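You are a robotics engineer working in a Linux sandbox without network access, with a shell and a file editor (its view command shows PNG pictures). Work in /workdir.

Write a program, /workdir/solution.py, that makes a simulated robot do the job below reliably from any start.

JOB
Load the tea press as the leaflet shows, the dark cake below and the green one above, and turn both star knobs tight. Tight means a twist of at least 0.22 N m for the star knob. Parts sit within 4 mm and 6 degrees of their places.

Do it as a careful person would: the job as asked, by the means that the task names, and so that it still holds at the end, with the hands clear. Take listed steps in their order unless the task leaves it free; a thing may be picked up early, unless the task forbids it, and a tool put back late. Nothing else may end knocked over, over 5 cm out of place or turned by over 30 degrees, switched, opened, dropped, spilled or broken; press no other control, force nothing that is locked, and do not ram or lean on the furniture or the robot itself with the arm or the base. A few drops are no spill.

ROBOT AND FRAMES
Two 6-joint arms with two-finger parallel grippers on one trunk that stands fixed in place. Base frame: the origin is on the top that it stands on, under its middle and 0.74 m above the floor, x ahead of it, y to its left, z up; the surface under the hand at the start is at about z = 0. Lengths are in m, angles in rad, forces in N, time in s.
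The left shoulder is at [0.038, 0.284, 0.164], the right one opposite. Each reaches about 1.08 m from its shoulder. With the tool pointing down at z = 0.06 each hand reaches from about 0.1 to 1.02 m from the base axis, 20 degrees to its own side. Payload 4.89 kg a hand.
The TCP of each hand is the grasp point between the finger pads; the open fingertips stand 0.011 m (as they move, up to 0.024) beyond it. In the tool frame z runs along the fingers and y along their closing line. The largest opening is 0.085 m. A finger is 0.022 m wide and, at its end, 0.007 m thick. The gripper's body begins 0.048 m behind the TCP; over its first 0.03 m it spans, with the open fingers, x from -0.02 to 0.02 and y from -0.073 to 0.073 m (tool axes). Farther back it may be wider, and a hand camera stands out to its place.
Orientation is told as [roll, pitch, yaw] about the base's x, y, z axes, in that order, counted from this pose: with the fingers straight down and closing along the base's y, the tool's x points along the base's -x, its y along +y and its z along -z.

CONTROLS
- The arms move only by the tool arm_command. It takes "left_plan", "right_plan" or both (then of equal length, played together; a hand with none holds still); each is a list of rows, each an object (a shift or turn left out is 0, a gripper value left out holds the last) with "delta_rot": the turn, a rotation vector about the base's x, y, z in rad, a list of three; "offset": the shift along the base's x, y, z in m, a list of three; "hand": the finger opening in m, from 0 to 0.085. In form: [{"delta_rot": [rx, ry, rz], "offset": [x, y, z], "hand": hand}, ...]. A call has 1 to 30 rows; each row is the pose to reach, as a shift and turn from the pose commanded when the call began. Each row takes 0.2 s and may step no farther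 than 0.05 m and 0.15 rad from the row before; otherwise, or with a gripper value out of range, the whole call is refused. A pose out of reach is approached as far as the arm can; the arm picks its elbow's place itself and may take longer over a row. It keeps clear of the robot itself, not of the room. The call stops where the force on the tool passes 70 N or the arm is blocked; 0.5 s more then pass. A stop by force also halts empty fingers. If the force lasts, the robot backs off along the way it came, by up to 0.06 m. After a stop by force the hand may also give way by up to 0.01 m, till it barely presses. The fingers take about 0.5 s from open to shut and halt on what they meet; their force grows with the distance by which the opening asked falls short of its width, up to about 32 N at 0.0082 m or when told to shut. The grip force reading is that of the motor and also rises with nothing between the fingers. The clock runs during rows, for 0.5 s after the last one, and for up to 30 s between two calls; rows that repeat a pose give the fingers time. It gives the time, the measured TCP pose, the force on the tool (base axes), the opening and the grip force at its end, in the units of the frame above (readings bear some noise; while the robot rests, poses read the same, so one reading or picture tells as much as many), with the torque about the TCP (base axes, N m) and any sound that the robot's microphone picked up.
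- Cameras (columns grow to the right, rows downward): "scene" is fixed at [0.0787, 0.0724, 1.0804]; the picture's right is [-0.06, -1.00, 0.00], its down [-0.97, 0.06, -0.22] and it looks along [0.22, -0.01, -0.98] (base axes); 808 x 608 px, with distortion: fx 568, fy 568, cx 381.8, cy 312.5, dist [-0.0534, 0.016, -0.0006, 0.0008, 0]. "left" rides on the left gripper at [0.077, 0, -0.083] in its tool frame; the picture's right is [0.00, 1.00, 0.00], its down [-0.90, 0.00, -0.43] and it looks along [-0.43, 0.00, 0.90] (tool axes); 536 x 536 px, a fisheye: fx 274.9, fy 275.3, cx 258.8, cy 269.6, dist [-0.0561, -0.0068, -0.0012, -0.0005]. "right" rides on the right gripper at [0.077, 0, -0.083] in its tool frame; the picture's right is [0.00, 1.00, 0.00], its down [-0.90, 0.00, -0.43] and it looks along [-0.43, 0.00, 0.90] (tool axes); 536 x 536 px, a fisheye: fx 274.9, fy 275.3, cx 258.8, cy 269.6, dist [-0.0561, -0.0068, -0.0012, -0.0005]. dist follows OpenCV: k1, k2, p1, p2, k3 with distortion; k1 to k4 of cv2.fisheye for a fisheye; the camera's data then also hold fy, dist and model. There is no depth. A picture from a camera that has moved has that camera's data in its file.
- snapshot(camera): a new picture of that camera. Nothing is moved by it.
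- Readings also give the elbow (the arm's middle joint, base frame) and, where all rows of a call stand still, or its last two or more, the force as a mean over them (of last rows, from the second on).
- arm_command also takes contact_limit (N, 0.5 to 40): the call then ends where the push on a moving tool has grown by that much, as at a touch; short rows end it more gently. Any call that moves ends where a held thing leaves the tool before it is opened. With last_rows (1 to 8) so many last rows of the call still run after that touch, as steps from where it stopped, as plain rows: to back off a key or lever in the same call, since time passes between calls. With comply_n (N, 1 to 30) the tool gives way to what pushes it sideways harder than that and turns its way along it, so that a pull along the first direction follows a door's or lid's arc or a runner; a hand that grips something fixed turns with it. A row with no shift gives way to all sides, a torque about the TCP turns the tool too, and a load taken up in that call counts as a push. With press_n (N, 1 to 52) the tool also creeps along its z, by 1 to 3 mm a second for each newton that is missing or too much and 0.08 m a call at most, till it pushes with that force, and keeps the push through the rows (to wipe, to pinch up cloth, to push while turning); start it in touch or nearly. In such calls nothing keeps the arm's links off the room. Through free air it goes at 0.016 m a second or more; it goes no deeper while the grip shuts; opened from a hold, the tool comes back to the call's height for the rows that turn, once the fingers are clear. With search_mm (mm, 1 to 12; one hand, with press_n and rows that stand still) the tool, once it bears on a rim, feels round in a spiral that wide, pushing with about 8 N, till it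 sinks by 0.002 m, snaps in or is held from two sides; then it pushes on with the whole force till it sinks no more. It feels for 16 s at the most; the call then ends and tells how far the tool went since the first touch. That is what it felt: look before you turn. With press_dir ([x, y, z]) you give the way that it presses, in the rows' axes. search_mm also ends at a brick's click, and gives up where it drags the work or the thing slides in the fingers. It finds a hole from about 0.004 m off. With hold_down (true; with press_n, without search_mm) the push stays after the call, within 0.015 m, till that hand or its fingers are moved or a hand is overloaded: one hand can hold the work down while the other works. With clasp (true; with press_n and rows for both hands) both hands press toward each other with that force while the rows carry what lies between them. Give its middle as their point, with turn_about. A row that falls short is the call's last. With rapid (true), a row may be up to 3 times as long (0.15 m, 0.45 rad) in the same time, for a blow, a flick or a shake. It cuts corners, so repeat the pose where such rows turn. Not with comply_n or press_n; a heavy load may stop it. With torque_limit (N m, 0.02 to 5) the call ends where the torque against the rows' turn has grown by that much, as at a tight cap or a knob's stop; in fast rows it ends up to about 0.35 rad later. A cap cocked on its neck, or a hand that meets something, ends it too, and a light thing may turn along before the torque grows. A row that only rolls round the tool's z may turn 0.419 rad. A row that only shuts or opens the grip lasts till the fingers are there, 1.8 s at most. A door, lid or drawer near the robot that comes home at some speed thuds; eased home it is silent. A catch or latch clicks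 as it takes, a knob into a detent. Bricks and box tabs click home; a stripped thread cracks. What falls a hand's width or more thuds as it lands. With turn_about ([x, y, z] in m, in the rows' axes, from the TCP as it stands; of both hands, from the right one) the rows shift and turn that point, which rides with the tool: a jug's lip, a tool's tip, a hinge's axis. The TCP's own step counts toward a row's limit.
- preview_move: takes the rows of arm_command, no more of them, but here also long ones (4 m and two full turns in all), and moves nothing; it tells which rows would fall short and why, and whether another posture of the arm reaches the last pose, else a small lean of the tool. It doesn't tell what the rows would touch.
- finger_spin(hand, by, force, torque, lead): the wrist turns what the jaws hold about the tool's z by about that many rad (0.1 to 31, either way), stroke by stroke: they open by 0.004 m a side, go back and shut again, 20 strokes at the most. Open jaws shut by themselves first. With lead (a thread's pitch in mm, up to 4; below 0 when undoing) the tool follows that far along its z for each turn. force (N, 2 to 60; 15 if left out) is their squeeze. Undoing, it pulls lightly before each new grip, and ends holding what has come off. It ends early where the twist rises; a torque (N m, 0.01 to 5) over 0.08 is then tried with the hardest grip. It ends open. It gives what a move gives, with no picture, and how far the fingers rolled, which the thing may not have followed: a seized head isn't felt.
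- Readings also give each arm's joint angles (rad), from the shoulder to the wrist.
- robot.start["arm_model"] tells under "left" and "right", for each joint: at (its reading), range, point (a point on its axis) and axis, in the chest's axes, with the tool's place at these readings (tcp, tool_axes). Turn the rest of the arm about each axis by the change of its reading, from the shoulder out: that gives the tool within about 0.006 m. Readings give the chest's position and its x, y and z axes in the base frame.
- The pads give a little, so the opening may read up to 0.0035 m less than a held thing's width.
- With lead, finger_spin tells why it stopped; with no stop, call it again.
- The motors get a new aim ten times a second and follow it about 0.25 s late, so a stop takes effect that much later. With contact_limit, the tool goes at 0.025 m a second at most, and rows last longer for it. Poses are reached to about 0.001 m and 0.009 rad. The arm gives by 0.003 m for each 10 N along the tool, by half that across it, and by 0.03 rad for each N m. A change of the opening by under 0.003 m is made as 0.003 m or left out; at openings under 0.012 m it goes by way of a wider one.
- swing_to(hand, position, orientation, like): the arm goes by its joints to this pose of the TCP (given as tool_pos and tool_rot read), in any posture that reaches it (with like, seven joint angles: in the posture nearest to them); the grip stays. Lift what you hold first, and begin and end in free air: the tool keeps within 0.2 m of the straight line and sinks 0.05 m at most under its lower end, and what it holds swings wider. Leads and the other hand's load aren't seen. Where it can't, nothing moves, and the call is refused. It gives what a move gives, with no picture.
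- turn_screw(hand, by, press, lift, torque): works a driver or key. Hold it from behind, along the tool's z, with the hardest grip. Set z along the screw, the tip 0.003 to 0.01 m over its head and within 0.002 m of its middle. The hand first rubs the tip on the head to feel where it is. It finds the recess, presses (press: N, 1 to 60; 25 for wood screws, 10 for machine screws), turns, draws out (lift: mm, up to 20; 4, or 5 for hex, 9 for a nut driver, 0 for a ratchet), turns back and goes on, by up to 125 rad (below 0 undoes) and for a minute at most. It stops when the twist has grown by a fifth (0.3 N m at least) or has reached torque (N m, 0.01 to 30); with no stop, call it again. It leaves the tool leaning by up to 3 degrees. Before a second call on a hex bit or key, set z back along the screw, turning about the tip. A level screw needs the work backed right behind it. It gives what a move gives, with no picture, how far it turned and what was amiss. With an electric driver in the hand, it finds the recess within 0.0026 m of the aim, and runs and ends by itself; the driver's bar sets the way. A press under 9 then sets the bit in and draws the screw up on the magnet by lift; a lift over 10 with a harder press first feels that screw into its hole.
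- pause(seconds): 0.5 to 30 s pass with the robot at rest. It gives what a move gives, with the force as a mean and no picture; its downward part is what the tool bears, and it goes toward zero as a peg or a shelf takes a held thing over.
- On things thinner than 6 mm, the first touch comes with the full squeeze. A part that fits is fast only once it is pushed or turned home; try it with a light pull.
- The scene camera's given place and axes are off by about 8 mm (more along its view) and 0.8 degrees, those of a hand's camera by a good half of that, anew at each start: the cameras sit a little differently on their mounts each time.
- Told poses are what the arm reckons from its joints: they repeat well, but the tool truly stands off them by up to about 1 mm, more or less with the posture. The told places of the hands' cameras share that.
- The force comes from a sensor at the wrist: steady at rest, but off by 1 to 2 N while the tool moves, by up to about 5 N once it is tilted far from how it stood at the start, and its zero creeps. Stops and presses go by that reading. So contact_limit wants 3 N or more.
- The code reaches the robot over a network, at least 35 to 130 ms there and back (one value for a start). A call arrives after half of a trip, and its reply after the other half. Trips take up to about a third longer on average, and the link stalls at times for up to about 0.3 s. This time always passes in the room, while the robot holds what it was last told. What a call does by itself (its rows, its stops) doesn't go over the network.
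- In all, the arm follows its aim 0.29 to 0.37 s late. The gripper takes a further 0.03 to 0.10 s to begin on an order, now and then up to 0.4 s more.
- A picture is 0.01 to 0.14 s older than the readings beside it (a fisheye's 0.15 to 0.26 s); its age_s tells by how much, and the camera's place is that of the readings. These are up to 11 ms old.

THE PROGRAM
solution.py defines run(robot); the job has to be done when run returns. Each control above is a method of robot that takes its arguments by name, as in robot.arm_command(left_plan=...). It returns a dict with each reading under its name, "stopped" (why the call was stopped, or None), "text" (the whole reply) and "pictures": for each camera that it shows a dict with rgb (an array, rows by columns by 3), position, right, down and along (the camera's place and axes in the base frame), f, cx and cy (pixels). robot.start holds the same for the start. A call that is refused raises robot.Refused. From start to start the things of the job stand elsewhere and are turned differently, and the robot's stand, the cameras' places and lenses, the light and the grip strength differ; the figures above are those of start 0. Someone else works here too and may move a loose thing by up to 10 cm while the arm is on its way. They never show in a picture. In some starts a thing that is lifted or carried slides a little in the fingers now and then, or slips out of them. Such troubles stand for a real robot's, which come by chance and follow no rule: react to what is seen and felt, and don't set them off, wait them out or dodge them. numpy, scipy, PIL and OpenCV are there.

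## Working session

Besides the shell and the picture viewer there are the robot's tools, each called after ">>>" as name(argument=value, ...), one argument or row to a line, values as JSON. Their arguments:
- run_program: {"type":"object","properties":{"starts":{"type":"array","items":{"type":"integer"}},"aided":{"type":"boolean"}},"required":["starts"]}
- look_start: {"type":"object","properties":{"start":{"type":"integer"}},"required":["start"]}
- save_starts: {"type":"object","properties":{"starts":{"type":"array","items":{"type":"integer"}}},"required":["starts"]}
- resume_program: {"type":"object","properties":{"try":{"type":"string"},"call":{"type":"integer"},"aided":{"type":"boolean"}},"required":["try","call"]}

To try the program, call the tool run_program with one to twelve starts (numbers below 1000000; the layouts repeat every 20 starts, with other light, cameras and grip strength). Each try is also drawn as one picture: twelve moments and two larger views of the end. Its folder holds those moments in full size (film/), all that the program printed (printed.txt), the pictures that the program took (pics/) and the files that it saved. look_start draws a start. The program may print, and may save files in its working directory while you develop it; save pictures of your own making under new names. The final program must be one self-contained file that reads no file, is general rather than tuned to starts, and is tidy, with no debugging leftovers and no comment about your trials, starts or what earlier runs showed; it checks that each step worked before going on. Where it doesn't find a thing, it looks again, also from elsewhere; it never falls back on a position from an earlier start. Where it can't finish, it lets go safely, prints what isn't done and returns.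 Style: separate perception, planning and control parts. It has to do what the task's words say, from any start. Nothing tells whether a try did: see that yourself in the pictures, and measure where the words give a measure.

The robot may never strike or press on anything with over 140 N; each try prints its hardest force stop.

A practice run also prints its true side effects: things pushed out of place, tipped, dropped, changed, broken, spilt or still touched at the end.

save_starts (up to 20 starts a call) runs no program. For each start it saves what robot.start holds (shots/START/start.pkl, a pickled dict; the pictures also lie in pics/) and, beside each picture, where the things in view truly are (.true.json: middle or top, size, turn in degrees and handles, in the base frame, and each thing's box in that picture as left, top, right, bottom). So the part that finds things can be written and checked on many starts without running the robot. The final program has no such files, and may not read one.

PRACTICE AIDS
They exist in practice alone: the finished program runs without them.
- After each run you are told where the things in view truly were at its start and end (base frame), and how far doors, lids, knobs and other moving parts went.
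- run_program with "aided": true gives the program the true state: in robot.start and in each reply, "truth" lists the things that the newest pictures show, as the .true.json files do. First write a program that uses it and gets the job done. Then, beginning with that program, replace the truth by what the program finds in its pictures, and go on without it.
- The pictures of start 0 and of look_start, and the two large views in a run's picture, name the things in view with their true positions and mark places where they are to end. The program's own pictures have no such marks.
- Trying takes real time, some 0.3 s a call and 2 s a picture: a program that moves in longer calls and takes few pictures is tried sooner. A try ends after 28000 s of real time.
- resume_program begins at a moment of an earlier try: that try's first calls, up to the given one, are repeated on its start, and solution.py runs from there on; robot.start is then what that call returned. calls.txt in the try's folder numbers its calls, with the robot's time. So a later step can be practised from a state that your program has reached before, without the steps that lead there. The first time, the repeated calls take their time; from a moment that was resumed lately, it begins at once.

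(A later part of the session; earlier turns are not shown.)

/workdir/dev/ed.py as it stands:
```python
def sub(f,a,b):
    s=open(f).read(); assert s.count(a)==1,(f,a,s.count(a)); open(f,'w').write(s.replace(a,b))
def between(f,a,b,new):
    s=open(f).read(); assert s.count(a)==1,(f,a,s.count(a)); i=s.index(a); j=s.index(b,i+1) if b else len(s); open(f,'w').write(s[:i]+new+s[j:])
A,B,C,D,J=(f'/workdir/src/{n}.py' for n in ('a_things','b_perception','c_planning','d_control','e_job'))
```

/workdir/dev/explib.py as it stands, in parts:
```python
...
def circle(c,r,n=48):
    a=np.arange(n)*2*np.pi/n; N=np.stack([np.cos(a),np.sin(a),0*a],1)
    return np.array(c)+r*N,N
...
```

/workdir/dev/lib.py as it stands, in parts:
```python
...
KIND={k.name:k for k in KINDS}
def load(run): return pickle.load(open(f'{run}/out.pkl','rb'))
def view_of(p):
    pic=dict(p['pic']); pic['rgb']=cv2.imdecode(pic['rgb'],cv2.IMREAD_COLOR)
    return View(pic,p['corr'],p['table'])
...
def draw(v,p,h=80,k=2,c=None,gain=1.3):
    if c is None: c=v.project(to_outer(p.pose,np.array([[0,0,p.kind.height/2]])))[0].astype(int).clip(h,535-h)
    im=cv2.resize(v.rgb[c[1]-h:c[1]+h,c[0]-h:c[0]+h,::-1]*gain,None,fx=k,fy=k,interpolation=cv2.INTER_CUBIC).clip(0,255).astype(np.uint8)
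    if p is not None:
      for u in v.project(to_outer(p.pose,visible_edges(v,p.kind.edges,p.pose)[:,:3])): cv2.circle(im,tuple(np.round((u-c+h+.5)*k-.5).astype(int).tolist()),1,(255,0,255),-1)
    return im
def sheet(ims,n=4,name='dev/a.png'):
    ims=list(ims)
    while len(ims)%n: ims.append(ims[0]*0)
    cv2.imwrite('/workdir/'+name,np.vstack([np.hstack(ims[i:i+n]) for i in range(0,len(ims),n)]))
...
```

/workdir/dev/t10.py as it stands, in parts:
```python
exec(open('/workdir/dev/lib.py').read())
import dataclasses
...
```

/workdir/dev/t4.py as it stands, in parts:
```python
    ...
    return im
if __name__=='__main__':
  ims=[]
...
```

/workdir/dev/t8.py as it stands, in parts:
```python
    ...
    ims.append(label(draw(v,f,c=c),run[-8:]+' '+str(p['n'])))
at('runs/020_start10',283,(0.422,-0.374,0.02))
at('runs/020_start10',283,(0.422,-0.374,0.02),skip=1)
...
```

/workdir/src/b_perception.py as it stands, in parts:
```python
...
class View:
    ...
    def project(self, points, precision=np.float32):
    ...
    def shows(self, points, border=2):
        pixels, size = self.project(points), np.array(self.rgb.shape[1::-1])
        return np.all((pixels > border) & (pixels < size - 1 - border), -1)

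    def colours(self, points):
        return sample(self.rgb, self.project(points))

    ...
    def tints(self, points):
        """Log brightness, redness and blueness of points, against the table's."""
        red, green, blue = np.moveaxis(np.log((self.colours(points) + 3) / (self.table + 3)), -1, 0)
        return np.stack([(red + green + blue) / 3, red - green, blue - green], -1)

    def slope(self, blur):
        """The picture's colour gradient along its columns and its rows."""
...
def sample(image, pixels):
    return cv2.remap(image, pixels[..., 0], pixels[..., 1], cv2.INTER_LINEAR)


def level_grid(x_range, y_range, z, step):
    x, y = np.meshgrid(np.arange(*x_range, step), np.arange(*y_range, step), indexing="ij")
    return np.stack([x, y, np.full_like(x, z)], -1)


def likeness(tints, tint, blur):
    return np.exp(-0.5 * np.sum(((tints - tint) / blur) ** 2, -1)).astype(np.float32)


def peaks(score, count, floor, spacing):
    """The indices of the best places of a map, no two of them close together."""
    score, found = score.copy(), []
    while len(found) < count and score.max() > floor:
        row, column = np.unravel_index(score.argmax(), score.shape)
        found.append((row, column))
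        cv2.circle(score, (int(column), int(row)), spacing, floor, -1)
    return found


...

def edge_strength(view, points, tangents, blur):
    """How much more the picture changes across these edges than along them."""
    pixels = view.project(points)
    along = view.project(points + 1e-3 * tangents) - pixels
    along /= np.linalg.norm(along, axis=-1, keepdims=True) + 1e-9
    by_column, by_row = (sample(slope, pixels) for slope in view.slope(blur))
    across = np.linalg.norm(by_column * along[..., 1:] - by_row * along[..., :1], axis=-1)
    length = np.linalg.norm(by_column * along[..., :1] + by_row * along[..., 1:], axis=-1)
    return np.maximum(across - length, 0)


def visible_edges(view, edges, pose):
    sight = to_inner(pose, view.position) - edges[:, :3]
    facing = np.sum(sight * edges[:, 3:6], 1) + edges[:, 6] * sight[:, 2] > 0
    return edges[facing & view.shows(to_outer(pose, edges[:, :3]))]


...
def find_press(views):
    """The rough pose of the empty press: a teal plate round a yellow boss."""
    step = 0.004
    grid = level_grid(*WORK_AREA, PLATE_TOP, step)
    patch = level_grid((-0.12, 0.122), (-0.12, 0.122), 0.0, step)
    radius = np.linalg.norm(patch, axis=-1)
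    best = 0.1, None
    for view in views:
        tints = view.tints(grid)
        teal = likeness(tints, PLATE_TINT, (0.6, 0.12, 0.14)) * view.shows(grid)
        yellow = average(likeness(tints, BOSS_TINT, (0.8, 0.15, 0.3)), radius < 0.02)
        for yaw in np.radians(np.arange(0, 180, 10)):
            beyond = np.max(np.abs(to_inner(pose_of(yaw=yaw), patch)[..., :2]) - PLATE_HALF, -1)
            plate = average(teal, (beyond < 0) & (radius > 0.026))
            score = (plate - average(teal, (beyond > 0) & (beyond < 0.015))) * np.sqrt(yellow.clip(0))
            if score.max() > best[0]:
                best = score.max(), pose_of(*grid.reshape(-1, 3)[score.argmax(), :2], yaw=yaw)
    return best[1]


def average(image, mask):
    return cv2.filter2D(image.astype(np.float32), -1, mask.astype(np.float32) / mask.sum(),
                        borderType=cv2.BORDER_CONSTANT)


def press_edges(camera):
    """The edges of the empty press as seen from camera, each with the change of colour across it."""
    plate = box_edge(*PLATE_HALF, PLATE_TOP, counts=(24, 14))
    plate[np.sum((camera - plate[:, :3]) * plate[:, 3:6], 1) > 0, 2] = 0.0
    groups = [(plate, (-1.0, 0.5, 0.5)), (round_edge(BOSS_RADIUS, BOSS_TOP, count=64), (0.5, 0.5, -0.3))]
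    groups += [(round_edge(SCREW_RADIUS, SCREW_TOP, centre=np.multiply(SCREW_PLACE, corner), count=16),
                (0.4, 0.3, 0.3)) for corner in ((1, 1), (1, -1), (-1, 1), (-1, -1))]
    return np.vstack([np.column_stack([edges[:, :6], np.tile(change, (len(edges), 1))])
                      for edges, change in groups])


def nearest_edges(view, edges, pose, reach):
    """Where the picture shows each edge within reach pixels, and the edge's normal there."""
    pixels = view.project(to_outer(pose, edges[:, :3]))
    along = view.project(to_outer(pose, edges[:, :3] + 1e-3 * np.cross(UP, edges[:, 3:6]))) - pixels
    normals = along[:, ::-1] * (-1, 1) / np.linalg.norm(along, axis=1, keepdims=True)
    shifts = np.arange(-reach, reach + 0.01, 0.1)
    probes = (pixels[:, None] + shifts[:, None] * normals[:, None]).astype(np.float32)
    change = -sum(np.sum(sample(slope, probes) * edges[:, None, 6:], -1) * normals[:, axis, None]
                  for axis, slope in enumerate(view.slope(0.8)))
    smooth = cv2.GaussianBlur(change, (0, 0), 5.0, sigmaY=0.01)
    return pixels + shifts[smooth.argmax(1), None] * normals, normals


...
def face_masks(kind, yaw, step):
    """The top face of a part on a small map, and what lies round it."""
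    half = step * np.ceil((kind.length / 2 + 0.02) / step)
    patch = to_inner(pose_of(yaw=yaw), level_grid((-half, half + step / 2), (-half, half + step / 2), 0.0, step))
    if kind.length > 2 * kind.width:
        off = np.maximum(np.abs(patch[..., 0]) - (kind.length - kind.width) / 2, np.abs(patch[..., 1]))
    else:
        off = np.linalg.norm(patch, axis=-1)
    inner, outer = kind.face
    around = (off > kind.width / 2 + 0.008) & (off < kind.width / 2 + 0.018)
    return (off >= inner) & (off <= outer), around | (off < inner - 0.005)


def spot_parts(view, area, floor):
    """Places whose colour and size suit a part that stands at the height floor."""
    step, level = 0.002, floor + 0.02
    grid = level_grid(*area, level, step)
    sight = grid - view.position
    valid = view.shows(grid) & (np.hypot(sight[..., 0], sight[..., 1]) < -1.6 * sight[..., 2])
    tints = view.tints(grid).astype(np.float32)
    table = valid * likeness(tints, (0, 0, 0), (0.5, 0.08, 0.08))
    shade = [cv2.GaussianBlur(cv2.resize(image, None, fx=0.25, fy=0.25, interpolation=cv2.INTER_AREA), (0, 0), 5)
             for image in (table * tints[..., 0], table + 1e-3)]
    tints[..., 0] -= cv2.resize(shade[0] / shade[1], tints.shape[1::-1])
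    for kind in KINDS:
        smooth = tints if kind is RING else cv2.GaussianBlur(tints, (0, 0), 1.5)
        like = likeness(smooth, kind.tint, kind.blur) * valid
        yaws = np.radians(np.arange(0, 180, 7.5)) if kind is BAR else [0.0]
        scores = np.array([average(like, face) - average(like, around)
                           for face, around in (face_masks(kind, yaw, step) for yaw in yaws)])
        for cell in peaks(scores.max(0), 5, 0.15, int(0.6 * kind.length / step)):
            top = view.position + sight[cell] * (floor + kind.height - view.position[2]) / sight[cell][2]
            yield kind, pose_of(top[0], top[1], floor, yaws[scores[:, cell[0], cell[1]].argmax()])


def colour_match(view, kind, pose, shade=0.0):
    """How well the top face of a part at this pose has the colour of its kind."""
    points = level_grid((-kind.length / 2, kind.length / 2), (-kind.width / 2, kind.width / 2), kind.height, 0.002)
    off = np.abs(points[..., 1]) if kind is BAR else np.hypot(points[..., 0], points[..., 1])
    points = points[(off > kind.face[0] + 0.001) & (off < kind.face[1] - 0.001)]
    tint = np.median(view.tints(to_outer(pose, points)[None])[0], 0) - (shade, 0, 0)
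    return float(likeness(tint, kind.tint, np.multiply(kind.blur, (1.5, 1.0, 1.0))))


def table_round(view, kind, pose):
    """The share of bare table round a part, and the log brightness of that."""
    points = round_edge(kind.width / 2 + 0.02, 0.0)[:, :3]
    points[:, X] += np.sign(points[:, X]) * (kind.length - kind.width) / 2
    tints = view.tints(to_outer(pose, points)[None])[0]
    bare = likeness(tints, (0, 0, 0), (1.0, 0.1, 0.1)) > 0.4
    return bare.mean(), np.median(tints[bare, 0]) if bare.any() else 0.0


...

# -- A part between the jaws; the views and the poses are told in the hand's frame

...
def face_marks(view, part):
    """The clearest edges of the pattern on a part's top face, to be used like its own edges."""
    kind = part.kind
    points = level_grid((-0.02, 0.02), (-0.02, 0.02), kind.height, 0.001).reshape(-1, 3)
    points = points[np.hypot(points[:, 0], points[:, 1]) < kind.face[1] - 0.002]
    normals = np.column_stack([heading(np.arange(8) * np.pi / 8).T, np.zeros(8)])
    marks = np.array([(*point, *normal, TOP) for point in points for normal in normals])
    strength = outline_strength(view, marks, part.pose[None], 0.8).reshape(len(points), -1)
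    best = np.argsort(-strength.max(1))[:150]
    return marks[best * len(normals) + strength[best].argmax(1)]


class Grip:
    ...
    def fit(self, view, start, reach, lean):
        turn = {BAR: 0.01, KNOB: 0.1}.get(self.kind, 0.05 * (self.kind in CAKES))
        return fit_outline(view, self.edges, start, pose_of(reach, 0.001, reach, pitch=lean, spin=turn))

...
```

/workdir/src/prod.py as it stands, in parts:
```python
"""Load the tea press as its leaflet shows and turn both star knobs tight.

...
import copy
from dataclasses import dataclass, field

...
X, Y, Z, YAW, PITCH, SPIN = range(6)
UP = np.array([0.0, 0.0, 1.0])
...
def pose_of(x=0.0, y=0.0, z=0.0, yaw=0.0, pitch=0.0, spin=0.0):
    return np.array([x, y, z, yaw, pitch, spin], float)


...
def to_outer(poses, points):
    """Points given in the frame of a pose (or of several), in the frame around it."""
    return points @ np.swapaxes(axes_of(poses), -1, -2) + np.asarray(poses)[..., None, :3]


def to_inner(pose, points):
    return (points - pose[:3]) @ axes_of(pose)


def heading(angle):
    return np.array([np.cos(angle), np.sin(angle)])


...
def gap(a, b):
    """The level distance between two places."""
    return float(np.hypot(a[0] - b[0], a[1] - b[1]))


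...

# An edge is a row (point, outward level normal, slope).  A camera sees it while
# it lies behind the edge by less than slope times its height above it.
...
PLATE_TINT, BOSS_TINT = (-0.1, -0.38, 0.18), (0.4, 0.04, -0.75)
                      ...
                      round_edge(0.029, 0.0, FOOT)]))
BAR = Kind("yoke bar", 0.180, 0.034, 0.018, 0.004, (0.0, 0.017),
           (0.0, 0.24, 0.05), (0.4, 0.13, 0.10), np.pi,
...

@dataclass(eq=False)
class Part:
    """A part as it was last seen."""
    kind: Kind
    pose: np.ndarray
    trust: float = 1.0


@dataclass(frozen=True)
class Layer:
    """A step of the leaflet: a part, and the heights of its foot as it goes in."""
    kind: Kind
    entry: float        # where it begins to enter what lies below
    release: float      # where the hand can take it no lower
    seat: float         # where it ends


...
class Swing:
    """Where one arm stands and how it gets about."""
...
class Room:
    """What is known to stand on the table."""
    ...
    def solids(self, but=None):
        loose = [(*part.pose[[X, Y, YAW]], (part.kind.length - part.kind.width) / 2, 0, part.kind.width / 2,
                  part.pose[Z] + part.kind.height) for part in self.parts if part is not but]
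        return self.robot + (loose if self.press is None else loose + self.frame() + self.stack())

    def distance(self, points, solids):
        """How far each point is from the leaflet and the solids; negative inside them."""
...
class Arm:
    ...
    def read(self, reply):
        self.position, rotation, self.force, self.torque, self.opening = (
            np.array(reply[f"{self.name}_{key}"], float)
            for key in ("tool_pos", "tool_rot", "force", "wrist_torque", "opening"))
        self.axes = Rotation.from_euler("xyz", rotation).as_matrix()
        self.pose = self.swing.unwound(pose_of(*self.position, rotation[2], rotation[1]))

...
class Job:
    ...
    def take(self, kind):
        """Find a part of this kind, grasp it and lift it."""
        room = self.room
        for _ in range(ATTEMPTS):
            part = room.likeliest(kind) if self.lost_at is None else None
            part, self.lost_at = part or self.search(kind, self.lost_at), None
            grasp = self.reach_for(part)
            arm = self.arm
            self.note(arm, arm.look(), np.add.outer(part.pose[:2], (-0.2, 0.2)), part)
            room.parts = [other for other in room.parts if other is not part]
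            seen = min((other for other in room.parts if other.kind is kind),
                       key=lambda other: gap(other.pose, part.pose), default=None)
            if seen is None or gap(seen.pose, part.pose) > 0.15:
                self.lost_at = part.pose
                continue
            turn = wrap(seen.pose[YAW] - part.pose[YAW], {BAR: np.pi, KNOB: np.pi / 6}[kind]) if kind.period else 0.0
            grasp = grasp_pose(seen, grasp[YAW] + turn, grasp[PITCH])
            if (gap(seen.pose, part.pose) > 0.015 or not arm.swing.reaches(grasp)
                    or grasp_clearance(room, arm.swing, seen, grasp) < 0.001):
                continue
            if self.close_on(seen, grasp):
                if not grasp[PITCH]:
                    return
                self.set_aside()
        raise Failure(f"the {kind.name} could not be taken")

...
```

```bash
cd /workdir; python3 - <<'E'
exec(open('/workdir/dev/ed.py').read())
between(A,'# An edge is a row','@dataclass(eq=False)\nclass Part','''# An edge is a row (point, level normal, slope, change).  A camera sees it while it
# lies behind the edge by less than slope times its height above it.  The change,
# where it is known, is that of red, green and blue along the normal.
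TOP, FOOT = 1e3, 0.0
ANY_CHANGE = (0.0, 0.0, 0.0)


def round_edge(radius, z, slope=TOP, centre=(0.0, 0.0), count=48, wave=0.0, change=ANY_CHANGE):
    """A level circle; with a wave, a rosette of six lobes; with a negative radius, facing inward."""
    angle = np.arange(count) * 2 * np.pi / count
    reach = radius * (1 + wave * np.cos(6 * angle))
    normal = angle + np.arctan(6 * radius * wave * np.sin(6 * angle) / reach)
    flat = np.zeros(count)
    return np.column_stack([reach[:, None] * heading(angle).T + centre, flat + z,
                            heading(normal).T, flat, flat + slope, np.tile(change, (count, 1))])


def box_edge(half_x, half_y, z, slope=TOP, counts=(20, 8), change=ANY_CHANGE):
    """A level rectangle without its corners."""
    rows = []
    for side in (-1, 1):
        rows += [(t * half_x, side * half_y, z, 0, side, 0, slope, *change)
                 for t in np.linspace(-0.9, 0.9, counts[0])]
        rows += [(side * half_x, t * half_y, z, side, 0, 0, slope, *change)
                 for t in np.linspace(-0.8, 0.8, counts[1])]
    return np.array(rows, float)


# A colour is a tint (log brightness, redness and blueness against the table's) and how much that varies.
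Colour = namedtuple("Colour", "tint blur")
TABLE = Colour((0.0, 0.0, 0.0), (0.5, 0.08, 0.08))
TEAL = Colour((-0.1, -0.38, 0.18), (0.6, 0.12, 0.14))
BRASS = Colour((0.4, 0.0, -0.75), (0.6, 0.14, 0.28))
STEEL = Colour((0.5, -0.15, 0.18), (0.35, 0.08, 0.09))
BROWN = Colour((-0.25, 0.03, 0.08), (0.17, 0.08, 0.07))
GREEN = Colour((0.05, -0.31, -0.20), (0.4, 0.12, 0.13))
BEECH = Colour((0.62, -0.03, -0.10), (0.28, 0.08, 0.10))
RED = Colour((0.0, 0.24, 0.05), (0.4, 0.13, 0.10))
BLACK = Colour((-0.4, -0.19, 0.23), (0.4, 0.09, 0.10))

# A drum is a slice of a part between two heights and two distances from its spine.
Drum = namedtuple("Drum", "inner outer bottom top colour")


@dataclass(frozen=True, eq=False)
class Kind:
    """What a part is like."""
    name: str
    length: float
    width: float        # across the jaws
    tip: float          # how high above its foot the fingertips take it
    face: tuple         # inner and outer half width of its top face
    drums: tuple        # from the foot up
    edges: np.ndarray   # those that show while it stands upright
    sided: bool = False     # whether its top differs from its foot

    @property
    def height(self):
        return self.drums[-1].top

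    @property
    def colour(self):
        return self.drums[-1].colour

    @property
    def waist(self):
        """The height of the middle of its widest drum."""
        drum = max(self.drums, key=lambda drum: (drum.outer, drum.top - drum.bottom))
        return (drum.bottom + drum.top) / 2

    def off_spine(self, points):
        """How far points of its own frame are from its axis, or from the middle line of a long part."""
        if self.length < 2 * self.width:
            return np.hypot(points[..., X], points[..., Y])
        return np.maximum(np.abs(points[..., X]) - (self.length - self.width) / 2, np.abs(points[..., Y]))


ROD_OFFSET, ROD_RADIUS, ROD_TOP = 0.065, 0.005, 0.150
PLATE_HALF, PLATE_TOP = (0.100, 0.055), 0.016
BOSS_RADIUS, BOSS_TOP = 0.0229, 0.024
SCREW_PLACE, SCREW_RADIUS, SCREW_TOP = (0.086, 0.040), 0.00515, 0.0192
THREAD_PITCH = 0.0015
LEAFLET_HALF, LEAFLET_TOP, LEAFLET_LEAN, LEAFLET_DEPTH = 0.21, 0.265, 0.15, 0.195

RING = Kind("mould ring", 0.058, 0.058, 0.010, (0.025, 0.029), (Drum(0.025, 0.029, 0, 0.030, STEEL),),
            np.vstack([round_edge(0.029, 0.030), round_edge(0.025, 0.030)]))
DARK_CAKE = Kind("dark tea cake", 0.0465, 0.0465, 0.006, (0.0, 0.021), (Drum(0, 0.023, 0, 0.017, BROWN),),
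                 np.vstack([round_edge(-0.0232, 0.015, FOOT, change=(1.0, -2.5, 0.5)),
                            round_edge(0.0232, 0.002, FOOT, change=(-1.0, 2.5, -0.5))]))
GREEN_CAKE = Kind("green tea cake", 0.0465, 0.0465, 0.006, (0.0, 0.021), (Drum(0, 0.023, 0, 0.017, GREEN),),
                  np.vstack([round_edge(0.0232, 0.0155), round_edge(0.0232, 0.0015, FOOT)]))
PLUNGER = Kind("plunger", 0.058, 0.058, 0.0075, (0.0, 0.0235),
               (Drum(0, 0.0235, 0, 0.008, BEECH), Drum(0, 0.029, 0.008, 0.016, BEECH),
                Drum(0, 0.0235, 0.016, 0.024, BEECH)),
               np.vstack([round_edge(0.0235, 0.0222), round_edge(0.029, 0.016, 0.7), round_edge(0.029, 0.008, FOOT)]))
CAP = Kind("pressure cap", 0.058, 0.058, 0.004, (0.0, 0.024),
           (Drum(0.025, 0.029, 0, 0.006, BRASS), Drum(0, 0.029, 0.006, 0.017, BRASS),
            Drum(0, 0.024, 0.017, 0.022, BRASS)),
           np.vstack([round_edge(0.024, 0.022), round_edge(0.029, 0.017, 1.0), round_edge(0.029, 0.0, FOOT)]),
           sided=True)
BAR = Kind("yoke bar", 0.180, 0.034, 0.004, (0.0, 0.017), (Drum(0, 0.017, 0, 0.018, RED),),
           np.vstack([box_edge(0.090, 0.017, 0.018), box_edge(0.090, 0.017, 0.0, FOOT)]
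                     + [round_edge(0.0065, 0.018, centre=(side * ROD_OFFSET, 0), count=16) for side in (-1, 1)]))
KNOB = Kind("star knob", 0.041, 0.040, 0.006, (0.005, 0.018),
            (Drum(0.0045, 0.0105, 0, 0.011, BRASS), Drum(0.0045, 0.019, 0.011, 0.024, BLACK)),
            np.vstack([round_edge(0.0187, 0.0235, wave=0.09, count=60),
                       round_edge(0.0187, 0.011, FOOT, wave=0.09, count=60),
                       round_edge(0.0047, 0.024, wave=0.09, count=24)]),
            sided=True)
CAKES = (DARK_CAKE, GREEN_CAKE)
KINDS = (RING, DARK_CAKE, GREEN_CAKE, PLUNGER, CAP, BAR, KNOB)


''')
sub(A,'from dataclasses import dataclass, field','from collections import namedtuple\nfrom dataclasses import dataclass')
sub(A,'''    trust: float = 1.0
''','''    trust: float = 1.0

    @property
    def middle(self):
        return to_outer(self.pose, self.kind.waist * UP[None])[0]

    @property
    def upright(self):
        """Whether it stands the right way up on the bare table."""
        return not self.pose[Z] and not self.pose[PITCH]
''')
between(B,'def likeness','def peaks','''def likeness(tints, colour, lenience=1.0):
    """How much tints are like a colour, from 0 to 1; lenience widens the range of brightness."""
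    off = (tints - colour.tint) / colour.blur / (lenience, 1, 1)
    return np.exp(-0.5 * np.sum(off ** 2, -1)).astype(np.float32)


''')
between(B,'def edge_strength','def visible_edges','''def edge_strength(view, points, tangents, blur, change=np.zeros(3)):
    """How much the picture changes across edges: in the given way, or in any way more than along them."""
    pixels = view.project(points)
    along = view.project(points + 1e-3 * tangents) - pixels
    along /= np.linalg.norm(along, axis=-1, keepdims=True) + 1e-9
    by_column, by_row = (sample(slope, pixels) for slope in view.slope(blur))
    across = by_row * along[..., :1] - by_column * along[..., 1:]
    length = by_column * along[..., :1] + by_row * along[..., 1:]
    excess = np.linalg.norm(across, axis=-1) - np.linalg.norm(length, axis=-1)
    return np.where(change.any(-1), np.sum(across * change * 100 / view.table, -1), excess).clip(0)


''')
sub(B,'tangents, blur)\n\n\ndef outline_score','tangents, blur, edges[:, 7:])\n\n\ndef outline_score')
sub(B,'likeness(tints, PLATE_TINT, (0.6, 0.12, 0.14))','likeness(tints, TEAL)')
sub(B,'likeness(tints, BOSS_TINT, (0.8, 0.15, 0.3))','likeness(tints, BRASS, 1.3)')
between(B,'def press_edges','def nearest_edges','''def press_edges(camera):
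    """The edges of the empty press as seen from camera."""
    plate = box_edge(*PLATE_HALF, PLATE_TOP, counts=(24, 14), change=(1.0, -0.5, -0.5))
    plate[np.sum((camera - plate[:, :3]) * plate[:, 3:6], 1) > 0, Z] = 0.0
    screws = [round_edge(SCREW_RADIUS, SCREW_TOP, centre=np.multiply(SCREW_PLACE, corner), count=16,
                         change=(-0.4, -0.3, -0.3)) for corner in ((1, 1), (1, -1), (-1, 1), (-1, -1))]
    return np.vstack([plate, round_edge(BOSS_RADIUS, BOSS_TOP, count=64, change=(-0.5, -0.5, 0.3))] + screws)


''')
sub(B,'''    change = -sum(np.sum(sample(slope, probes) * edges[:, None, 6:], -1) * normals[:, axis, None]
                  for axis''','''    change = sum(np.sum(sample(slope, probes) * edges[:, None, 7:], -1) * normals[:, axis, None]
                 for axis''')
between(B,'    if kind.length > 2 * kind.width:','    inner, outer = kind.face','    off = kind.off_spine(patch)\n')
sub(B,'likeness(tints, (0, 0, 0), (0.5, 0.08, 0.08))','likeness(tints, TABLE)')
sub(B,'likeness(smooth, kind.tint, kind.blur)','likeness(smooth, kind.colour)')
sub(B,'''    off = np.abs(points[..., 1]) if kind is BAR else np.hypot(points[..., 0], points[..., 1])
''','    off = kind.off_spine(points)\n')
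sub(B,'likeness(tint, kind.tint, np.multiply(kind.blur, (1.5, 1.0, 1.0)))','likeness(tint, kind.colour, 1.5)')
sub(B,'likeness(tints, (0, 0, 0), (1.0, 0.1, 0.1)) > 0.4','likeness(tints, TABLE, 2.0) > 0.25')
sub(B,'(*point, *normal, TOP)','(*point, *normal, TOP, *ANY_CHANGE)')
sub(B,'''        red, green, blue = np.moveaxis(np.log((self.colours(points) + 3) / (self.table + 3)), -1, 0)
''','''        return self.tints_of(self.colours(points))

    def tints_of(self, colours):
        red, green, blue = np.moveaxis(np.log((colours + 3) / (self.table + 3)), -1, 0)
''')
sub(B,'# -- A part between the jaws','''# -- A part that has fallen and may lie in any way

class Shape:
    """Points on the faces and the edges of a part, told from its middle."""

    def __init__(self, kind):
        self.kind, faces, edges = kind, [], []
        for number, drum in enumerate(kind.drums):
            for off, side in ((drum.outer, 1), (drum.inner, -1))[:1 + bool(drum.inner)]:
                edges += [self.rim(off, z) for z in (drum.bottom, drum.top)]
                for z, span in self.strips(drum.bottom, drum.top):
                    faces += [(*row[:3], *(side * span * row[3:]), number) for row in self.rim(off, z)]
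            for off, span in self.strips(drum.inner, drum.outer):
                for z, side in ((drum.bottom, -1), (drum.top, 1)):
                    faces += [(*row[:3], *(side * span * np.linalg.norm(row[3:]) * UP), number)
                              for row in self.rim(off, z)]
        self.faces, self.edges = np.array(faces), np.vstack(edges)

    @staticmethod
    def strips(low, high):
        count = int(np.ceil((high - low) / 0.005))
        return [(low + (k + 0.5) * (high - low) / count, (high - low) / count) for k in range(count)]

    def rim(self, off, z):
        """Points round the spine, each with a normal as long as the stretch that it stands for."""
        kind = self.kind
        half = (kind.length - kind.width) / 2 + off
        if kind is BAR:
            rows = box_edge(half, off, z - kind.waist, counts=(18, 4))
            return np.column_stack([rows[:, :3], rows[:, 3:6] * (off / 2, half / 9, 0)])
        rows = round_edge(off, z - kind.waist, count=int(8 + 800 * off))
        return np.column_stack([rows[:, :3], rows[:, 3:6] * 2 * np.pi * off / len(rows)])

    def bare(self, rows, sight):
        """Those rows that the part itself does not cover from the direction sight."""
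        probes = rows[:, None, :3] + np.arange(0.002, 0.06, 0.002)[:, None] * sight
        off, z = self.kind.off_spine(probes), probes[..., Z] + self.kind.waist
        inside = [(off > drum.inner) & (off < drum.outer) & (z > drum.bottom) & (z < drum.top)
                  for drum in self.kind.drums]
        return rows[~np.any(inside, (0, 2))]


class Hunt:
    """The search for a part of one kind in several views of the same place."""

    def __init__(self, views, kind, distance):
        """distance tells how far points are from all that is known to stand on the table."""
        self.views, self.kind, self.distance = views, kind, distance
        self.shape = Shape(kind)
        self.maps = [np.dstack([self.odds(view, drum.colour) for drum in kind.drums]) for view in views]

    @staticmethod
    def odds(view, colour):
        """For each pixel, from -1 where it surely has another colour to 1 where it has this one."""
        tints = view.tints_of(cv2.GaussianBlur(view.rgb, (0, 0), 1.5 if colour is BROWN else 0.7))
        like = likeness(tints, colour, 1.5)
        return 2 * like / (like + 0.7 * likeness(tints, TABLE) + 0.05) - 1

    def places(self, area, count):
        """The places within an area where the views agree best on a patch of the right colour."""
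        step, radius = 0.005, self.kind.length / 2
        off = np.linalg.norm(level_grid(*[(-radius - 0.02, radius + 0.022)] * 2, 0.0, step), axis=-1)
        grids = np.array([level_grid(*area, z, step) for z in np.arange(0.012, 0.17, 0.012)])
        scores = []
        for grid in grids:
            total, weight = 0, 0.5
            for view, odds in zip(self.views, self.maps):
                sight = grid - view.position
                shown = view.shows(grid) & (np.hypot(sight[..., X], sight[..., Y]) < -1.4 * sight[..., Z])
                like = sample(odds.max(-1), view.project(grid))
                total = total + shown * (average(like, off < radius) - average(like, off > radius + 0.005))
                weight = weight + shown
            room = self.distance(grid)
            scores.append(total / weight * (room > -0.005) * (np.minimum(room, grid[..., Z]) < 0.035))
        scores = np.array(scores)
        return [grids[(scores[:, row, column].argmax(), row, column)]
                for row, column in peaks(scores.max(0), count, 0.03, int(radius / step))]

    def score(self, middles, turns, blur):
        """How well the views show the part in each of some poses, which are all much like the first."""
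        shape, total = self.shape, 0
        for view, odds in zip(self.views, self.maps):
            sights = np.einsum("nij,ni->nj", turns, view.position - middles)
            sights /= np.linalg.norm(sights, axis=1, keepdims=True)
            faces = shape.bare(shape.faces[shape.faces[:, 3:6] @ sights[0] > 0], sights[0])
            like = sample(odds, view.project(faces[:, :3] @ np.swapaxes(turns, 1, 2) + middles[:, None]))
            like = np.atleast_3d(like)[:, np.arange(len(faces)), faces[:, 6].astype(int)]
            total = total + np.sum(like * (sights @ faces[:, 3:6].T).clip(0), 1) / (self.kind.length * self.kind.width)
            edges = shape.bare(shape.edges, sights[0])
            lengths = np.linalg.norm(edges[:, 3:], axis=1)
            points, tangents = (rows @ np.swapaxes(turns, 1, 2)
                                for rows in (edges[:, :3], np.cross(UP, edges[:, 3:]) / lengths[:, None]))
            strength = np.log1p(edge_strength(view, points + middles[:, None], tangents, blur) / 1.5).clip(0, 1.8)
            total = total + 0.2 * (strength - 0.7) @ lengths / (self.kind.length + self.kind.width)
        points = shape.edges[::2, :3] @ np.swapaxes(turns, 1, 2) + middles[:, None]
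        least = np.minimum(self.distance(points), points[..., Z]).min(1)
        return total / len(self.views) - 40 * (np.abs(least) - 0.003).clip(0)

    def climb(self, middle, turn, rounds):
        """Better a pose by drawing new ones like the best; returns its score, its middle and its axes."""
        chance = np.random.default_rng(0)
        spans = np.array([self.kind.length / 6] * 2 + [0.008] + [0.25] * 3)
        changes = chance.normal(size=(200, 6)) * spans
        changes[0] = 0
        for number in range(rounds):
            turns = Rotation.from_rotvec(changes[:, 3:]).as_matrix() @ turn
            scores = self.score(middle + changes[:, :3], turns, (3.0, 2.0, 1.3, 0.8)[min(number // 2, 3)])
            order = np.argsort(-scores)[:20]
            best = changes[order]
            changes = best[0] + chance.normal(size=(200, 20)) @ (best - best[0]) / np.sqrt(25)
            changes[0] = best[0]
        return scores.max(), middle + best[0, :3], turns[order[0]]

    def find(self, area):
        """The likeliest pose of the part within an area, as a Part, or None."""
        kind = self.kind
        if kind is BAR:
            turns = [(yaw, pitch, roll) for yaw in range(0, 180, 20) for pitch, roll in ((0, 0), (0, 90), (35, 0), (-35, 0))]
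            turns = Rotation.from_euler("ZYX", turns, degrees=True).as_matrix()
        else:
            turns = [(yaw, pitch, 0) for pitch in range(0, 181 if kind.sided else 91, 45)
                     for yaw in range(0, 360 if pitch % 180 else 1, 45)]
            turns = Rotation.from_euler("ZYZ", turns, degrees=True).as_matrix()
        fits = sorted((self.climb(place, turn, 2) for place in self.places(area, 2) for turn in turns),
                      key=lambda fit: -fit[0])
        if not fits:
            return None
        score, middle, turn = max((self.climb(middle, turn, 12) for _, middle, turn in fits[:6]), key=lambda fit: fit[0])
        if turn[Z, Z] < 0 and not kind.sided:
            turn = turn * (1, -1, -1)
        return Part(kind, np.r_[middle - kind.waist * turn[:, Z], Rotation.from_matrix(turn).as_euler("ZYZ")], score)


# -- A part between the jaws''')
sub(J," if kind.period else 0.0"," if kind in (BAR, KNOB) else 0.0")
E
cat > dev/t13.py <<'E'
exec(open('/workdir/dev/lib.py').read())
def room_of(p,tag,c,stack):
    room=Room([Swing((0.06,0.42)),Swing((0.06,-0.42))]); room.press=p['press']; room.stack_top=stack; room.yoked=stack>0.13
    for t in p['truth']:
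        if t['name']=='leaflet': a=np.radians(t['yaw']+90); room.leaflet=pose_of(*(np.array(t['centre'][:2])-0.094*heading(a)),0,a)
        elif t['centre'][2]<0.02 and gap(t['centre'],c)>0.02 and t['name']!=tag: room.parts.append(Part(KIND[t['name']],pose_of(*t['centre'][:2],0,np.radians(t['yaw']))))
    return room
def drawp(v,h,part,c):
    im=draw(v,None,h=50,k=2,c=c); s=to_inner(part.pose,v.position); s/=np.linalg.norm(s)
    for u in v.project(to_outer(part.pose,h.shape.bare(h.shape.edges,s)[:,:3]+part.kind.waist*UP)): cv2.circle(im,tuple(np.round((u-c+50.5)*2-.5).astype(int).tolist()),1,(255,0,255),-1)
    return im
if __name__=='__main__':
  ims=[]
  for run,c,stack,name in (('021_start5',(0.424,0.289,0.018),.046,None),('021_start10',(0.516,-0.025,0.016),.14,None),('021_start12',(0.47,-0.046,0.012),.087,None),('021_start16',(0.52,0.026,0.029),.024,None),('021_start19',(0.277,0.008,0.015),.065,None),('020_start10',(0.42,-0.38,0.01),.14,'star knob'),('021_start18',(0.45,-0.13,0.01),.14,None),('021_start5',(0.414,0.252,0.009),.046,'yoke bar')):
    P=load('runs/'+run)['pics']; P=[p for p in P if p['tag'].startswith('odd')][:3] or [p for p in P if p['n']>283][:3]
    kind=KIND[name or P[0]['tag'][4:]]; V=[view_of(p) for p in P]; room=room_of(P[0],kind.name,c,stack); solids=room.solids(); t0=time.time()
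    h=Hunt(V,kind,lambda q: room.distance(q,solids)); f=h.find(np.add.outer(c[:2],(-0.12,0.14)))
    print(run,kind.name,(f.middle-c)*1e3,np.degrees(f.pose[3:5]),round(f.trust,2),round(time.time()-t0,1))
    ims+=[drawp(v,h,f,v.project(f.middle[None])[0].astype(int).clip(50,485)) for v in V]
  sheet(ims,6)
E
python3 dev/t13.py
```

```text
021_start5 dark tea cake [ 66.9 -72.1   3.1] [ 5.1 78.7] 0.15 2.0
021_start10 star knob [ 1.1 -3.2  3.7] [-79.7  55. ] 0.97 3.6
021_start12 plunger [ 1.4 -0.4 -0.7] [-12.2   2.7] 1.3 4.5
021_start16 mould ring [ 0.6 -0.1  1.4] [99.7 89.3] 1.02 3.3
021_start19 mould ring [1.6 0.3 6.3] [-147.4    8.5] 0.92 3.4
020_start10 star knob [ 46.1 -10.7   0.1] [ 41.2 173.8] 1.04 4.1
021_start18 star knob [-44.1  -2.5  22.1] [63.2 10.9] 0.31 3.7
021_start5 yoke bar [ 2.1 -1.3  0.4] [16.3  0.8] 1.06 5.2
```

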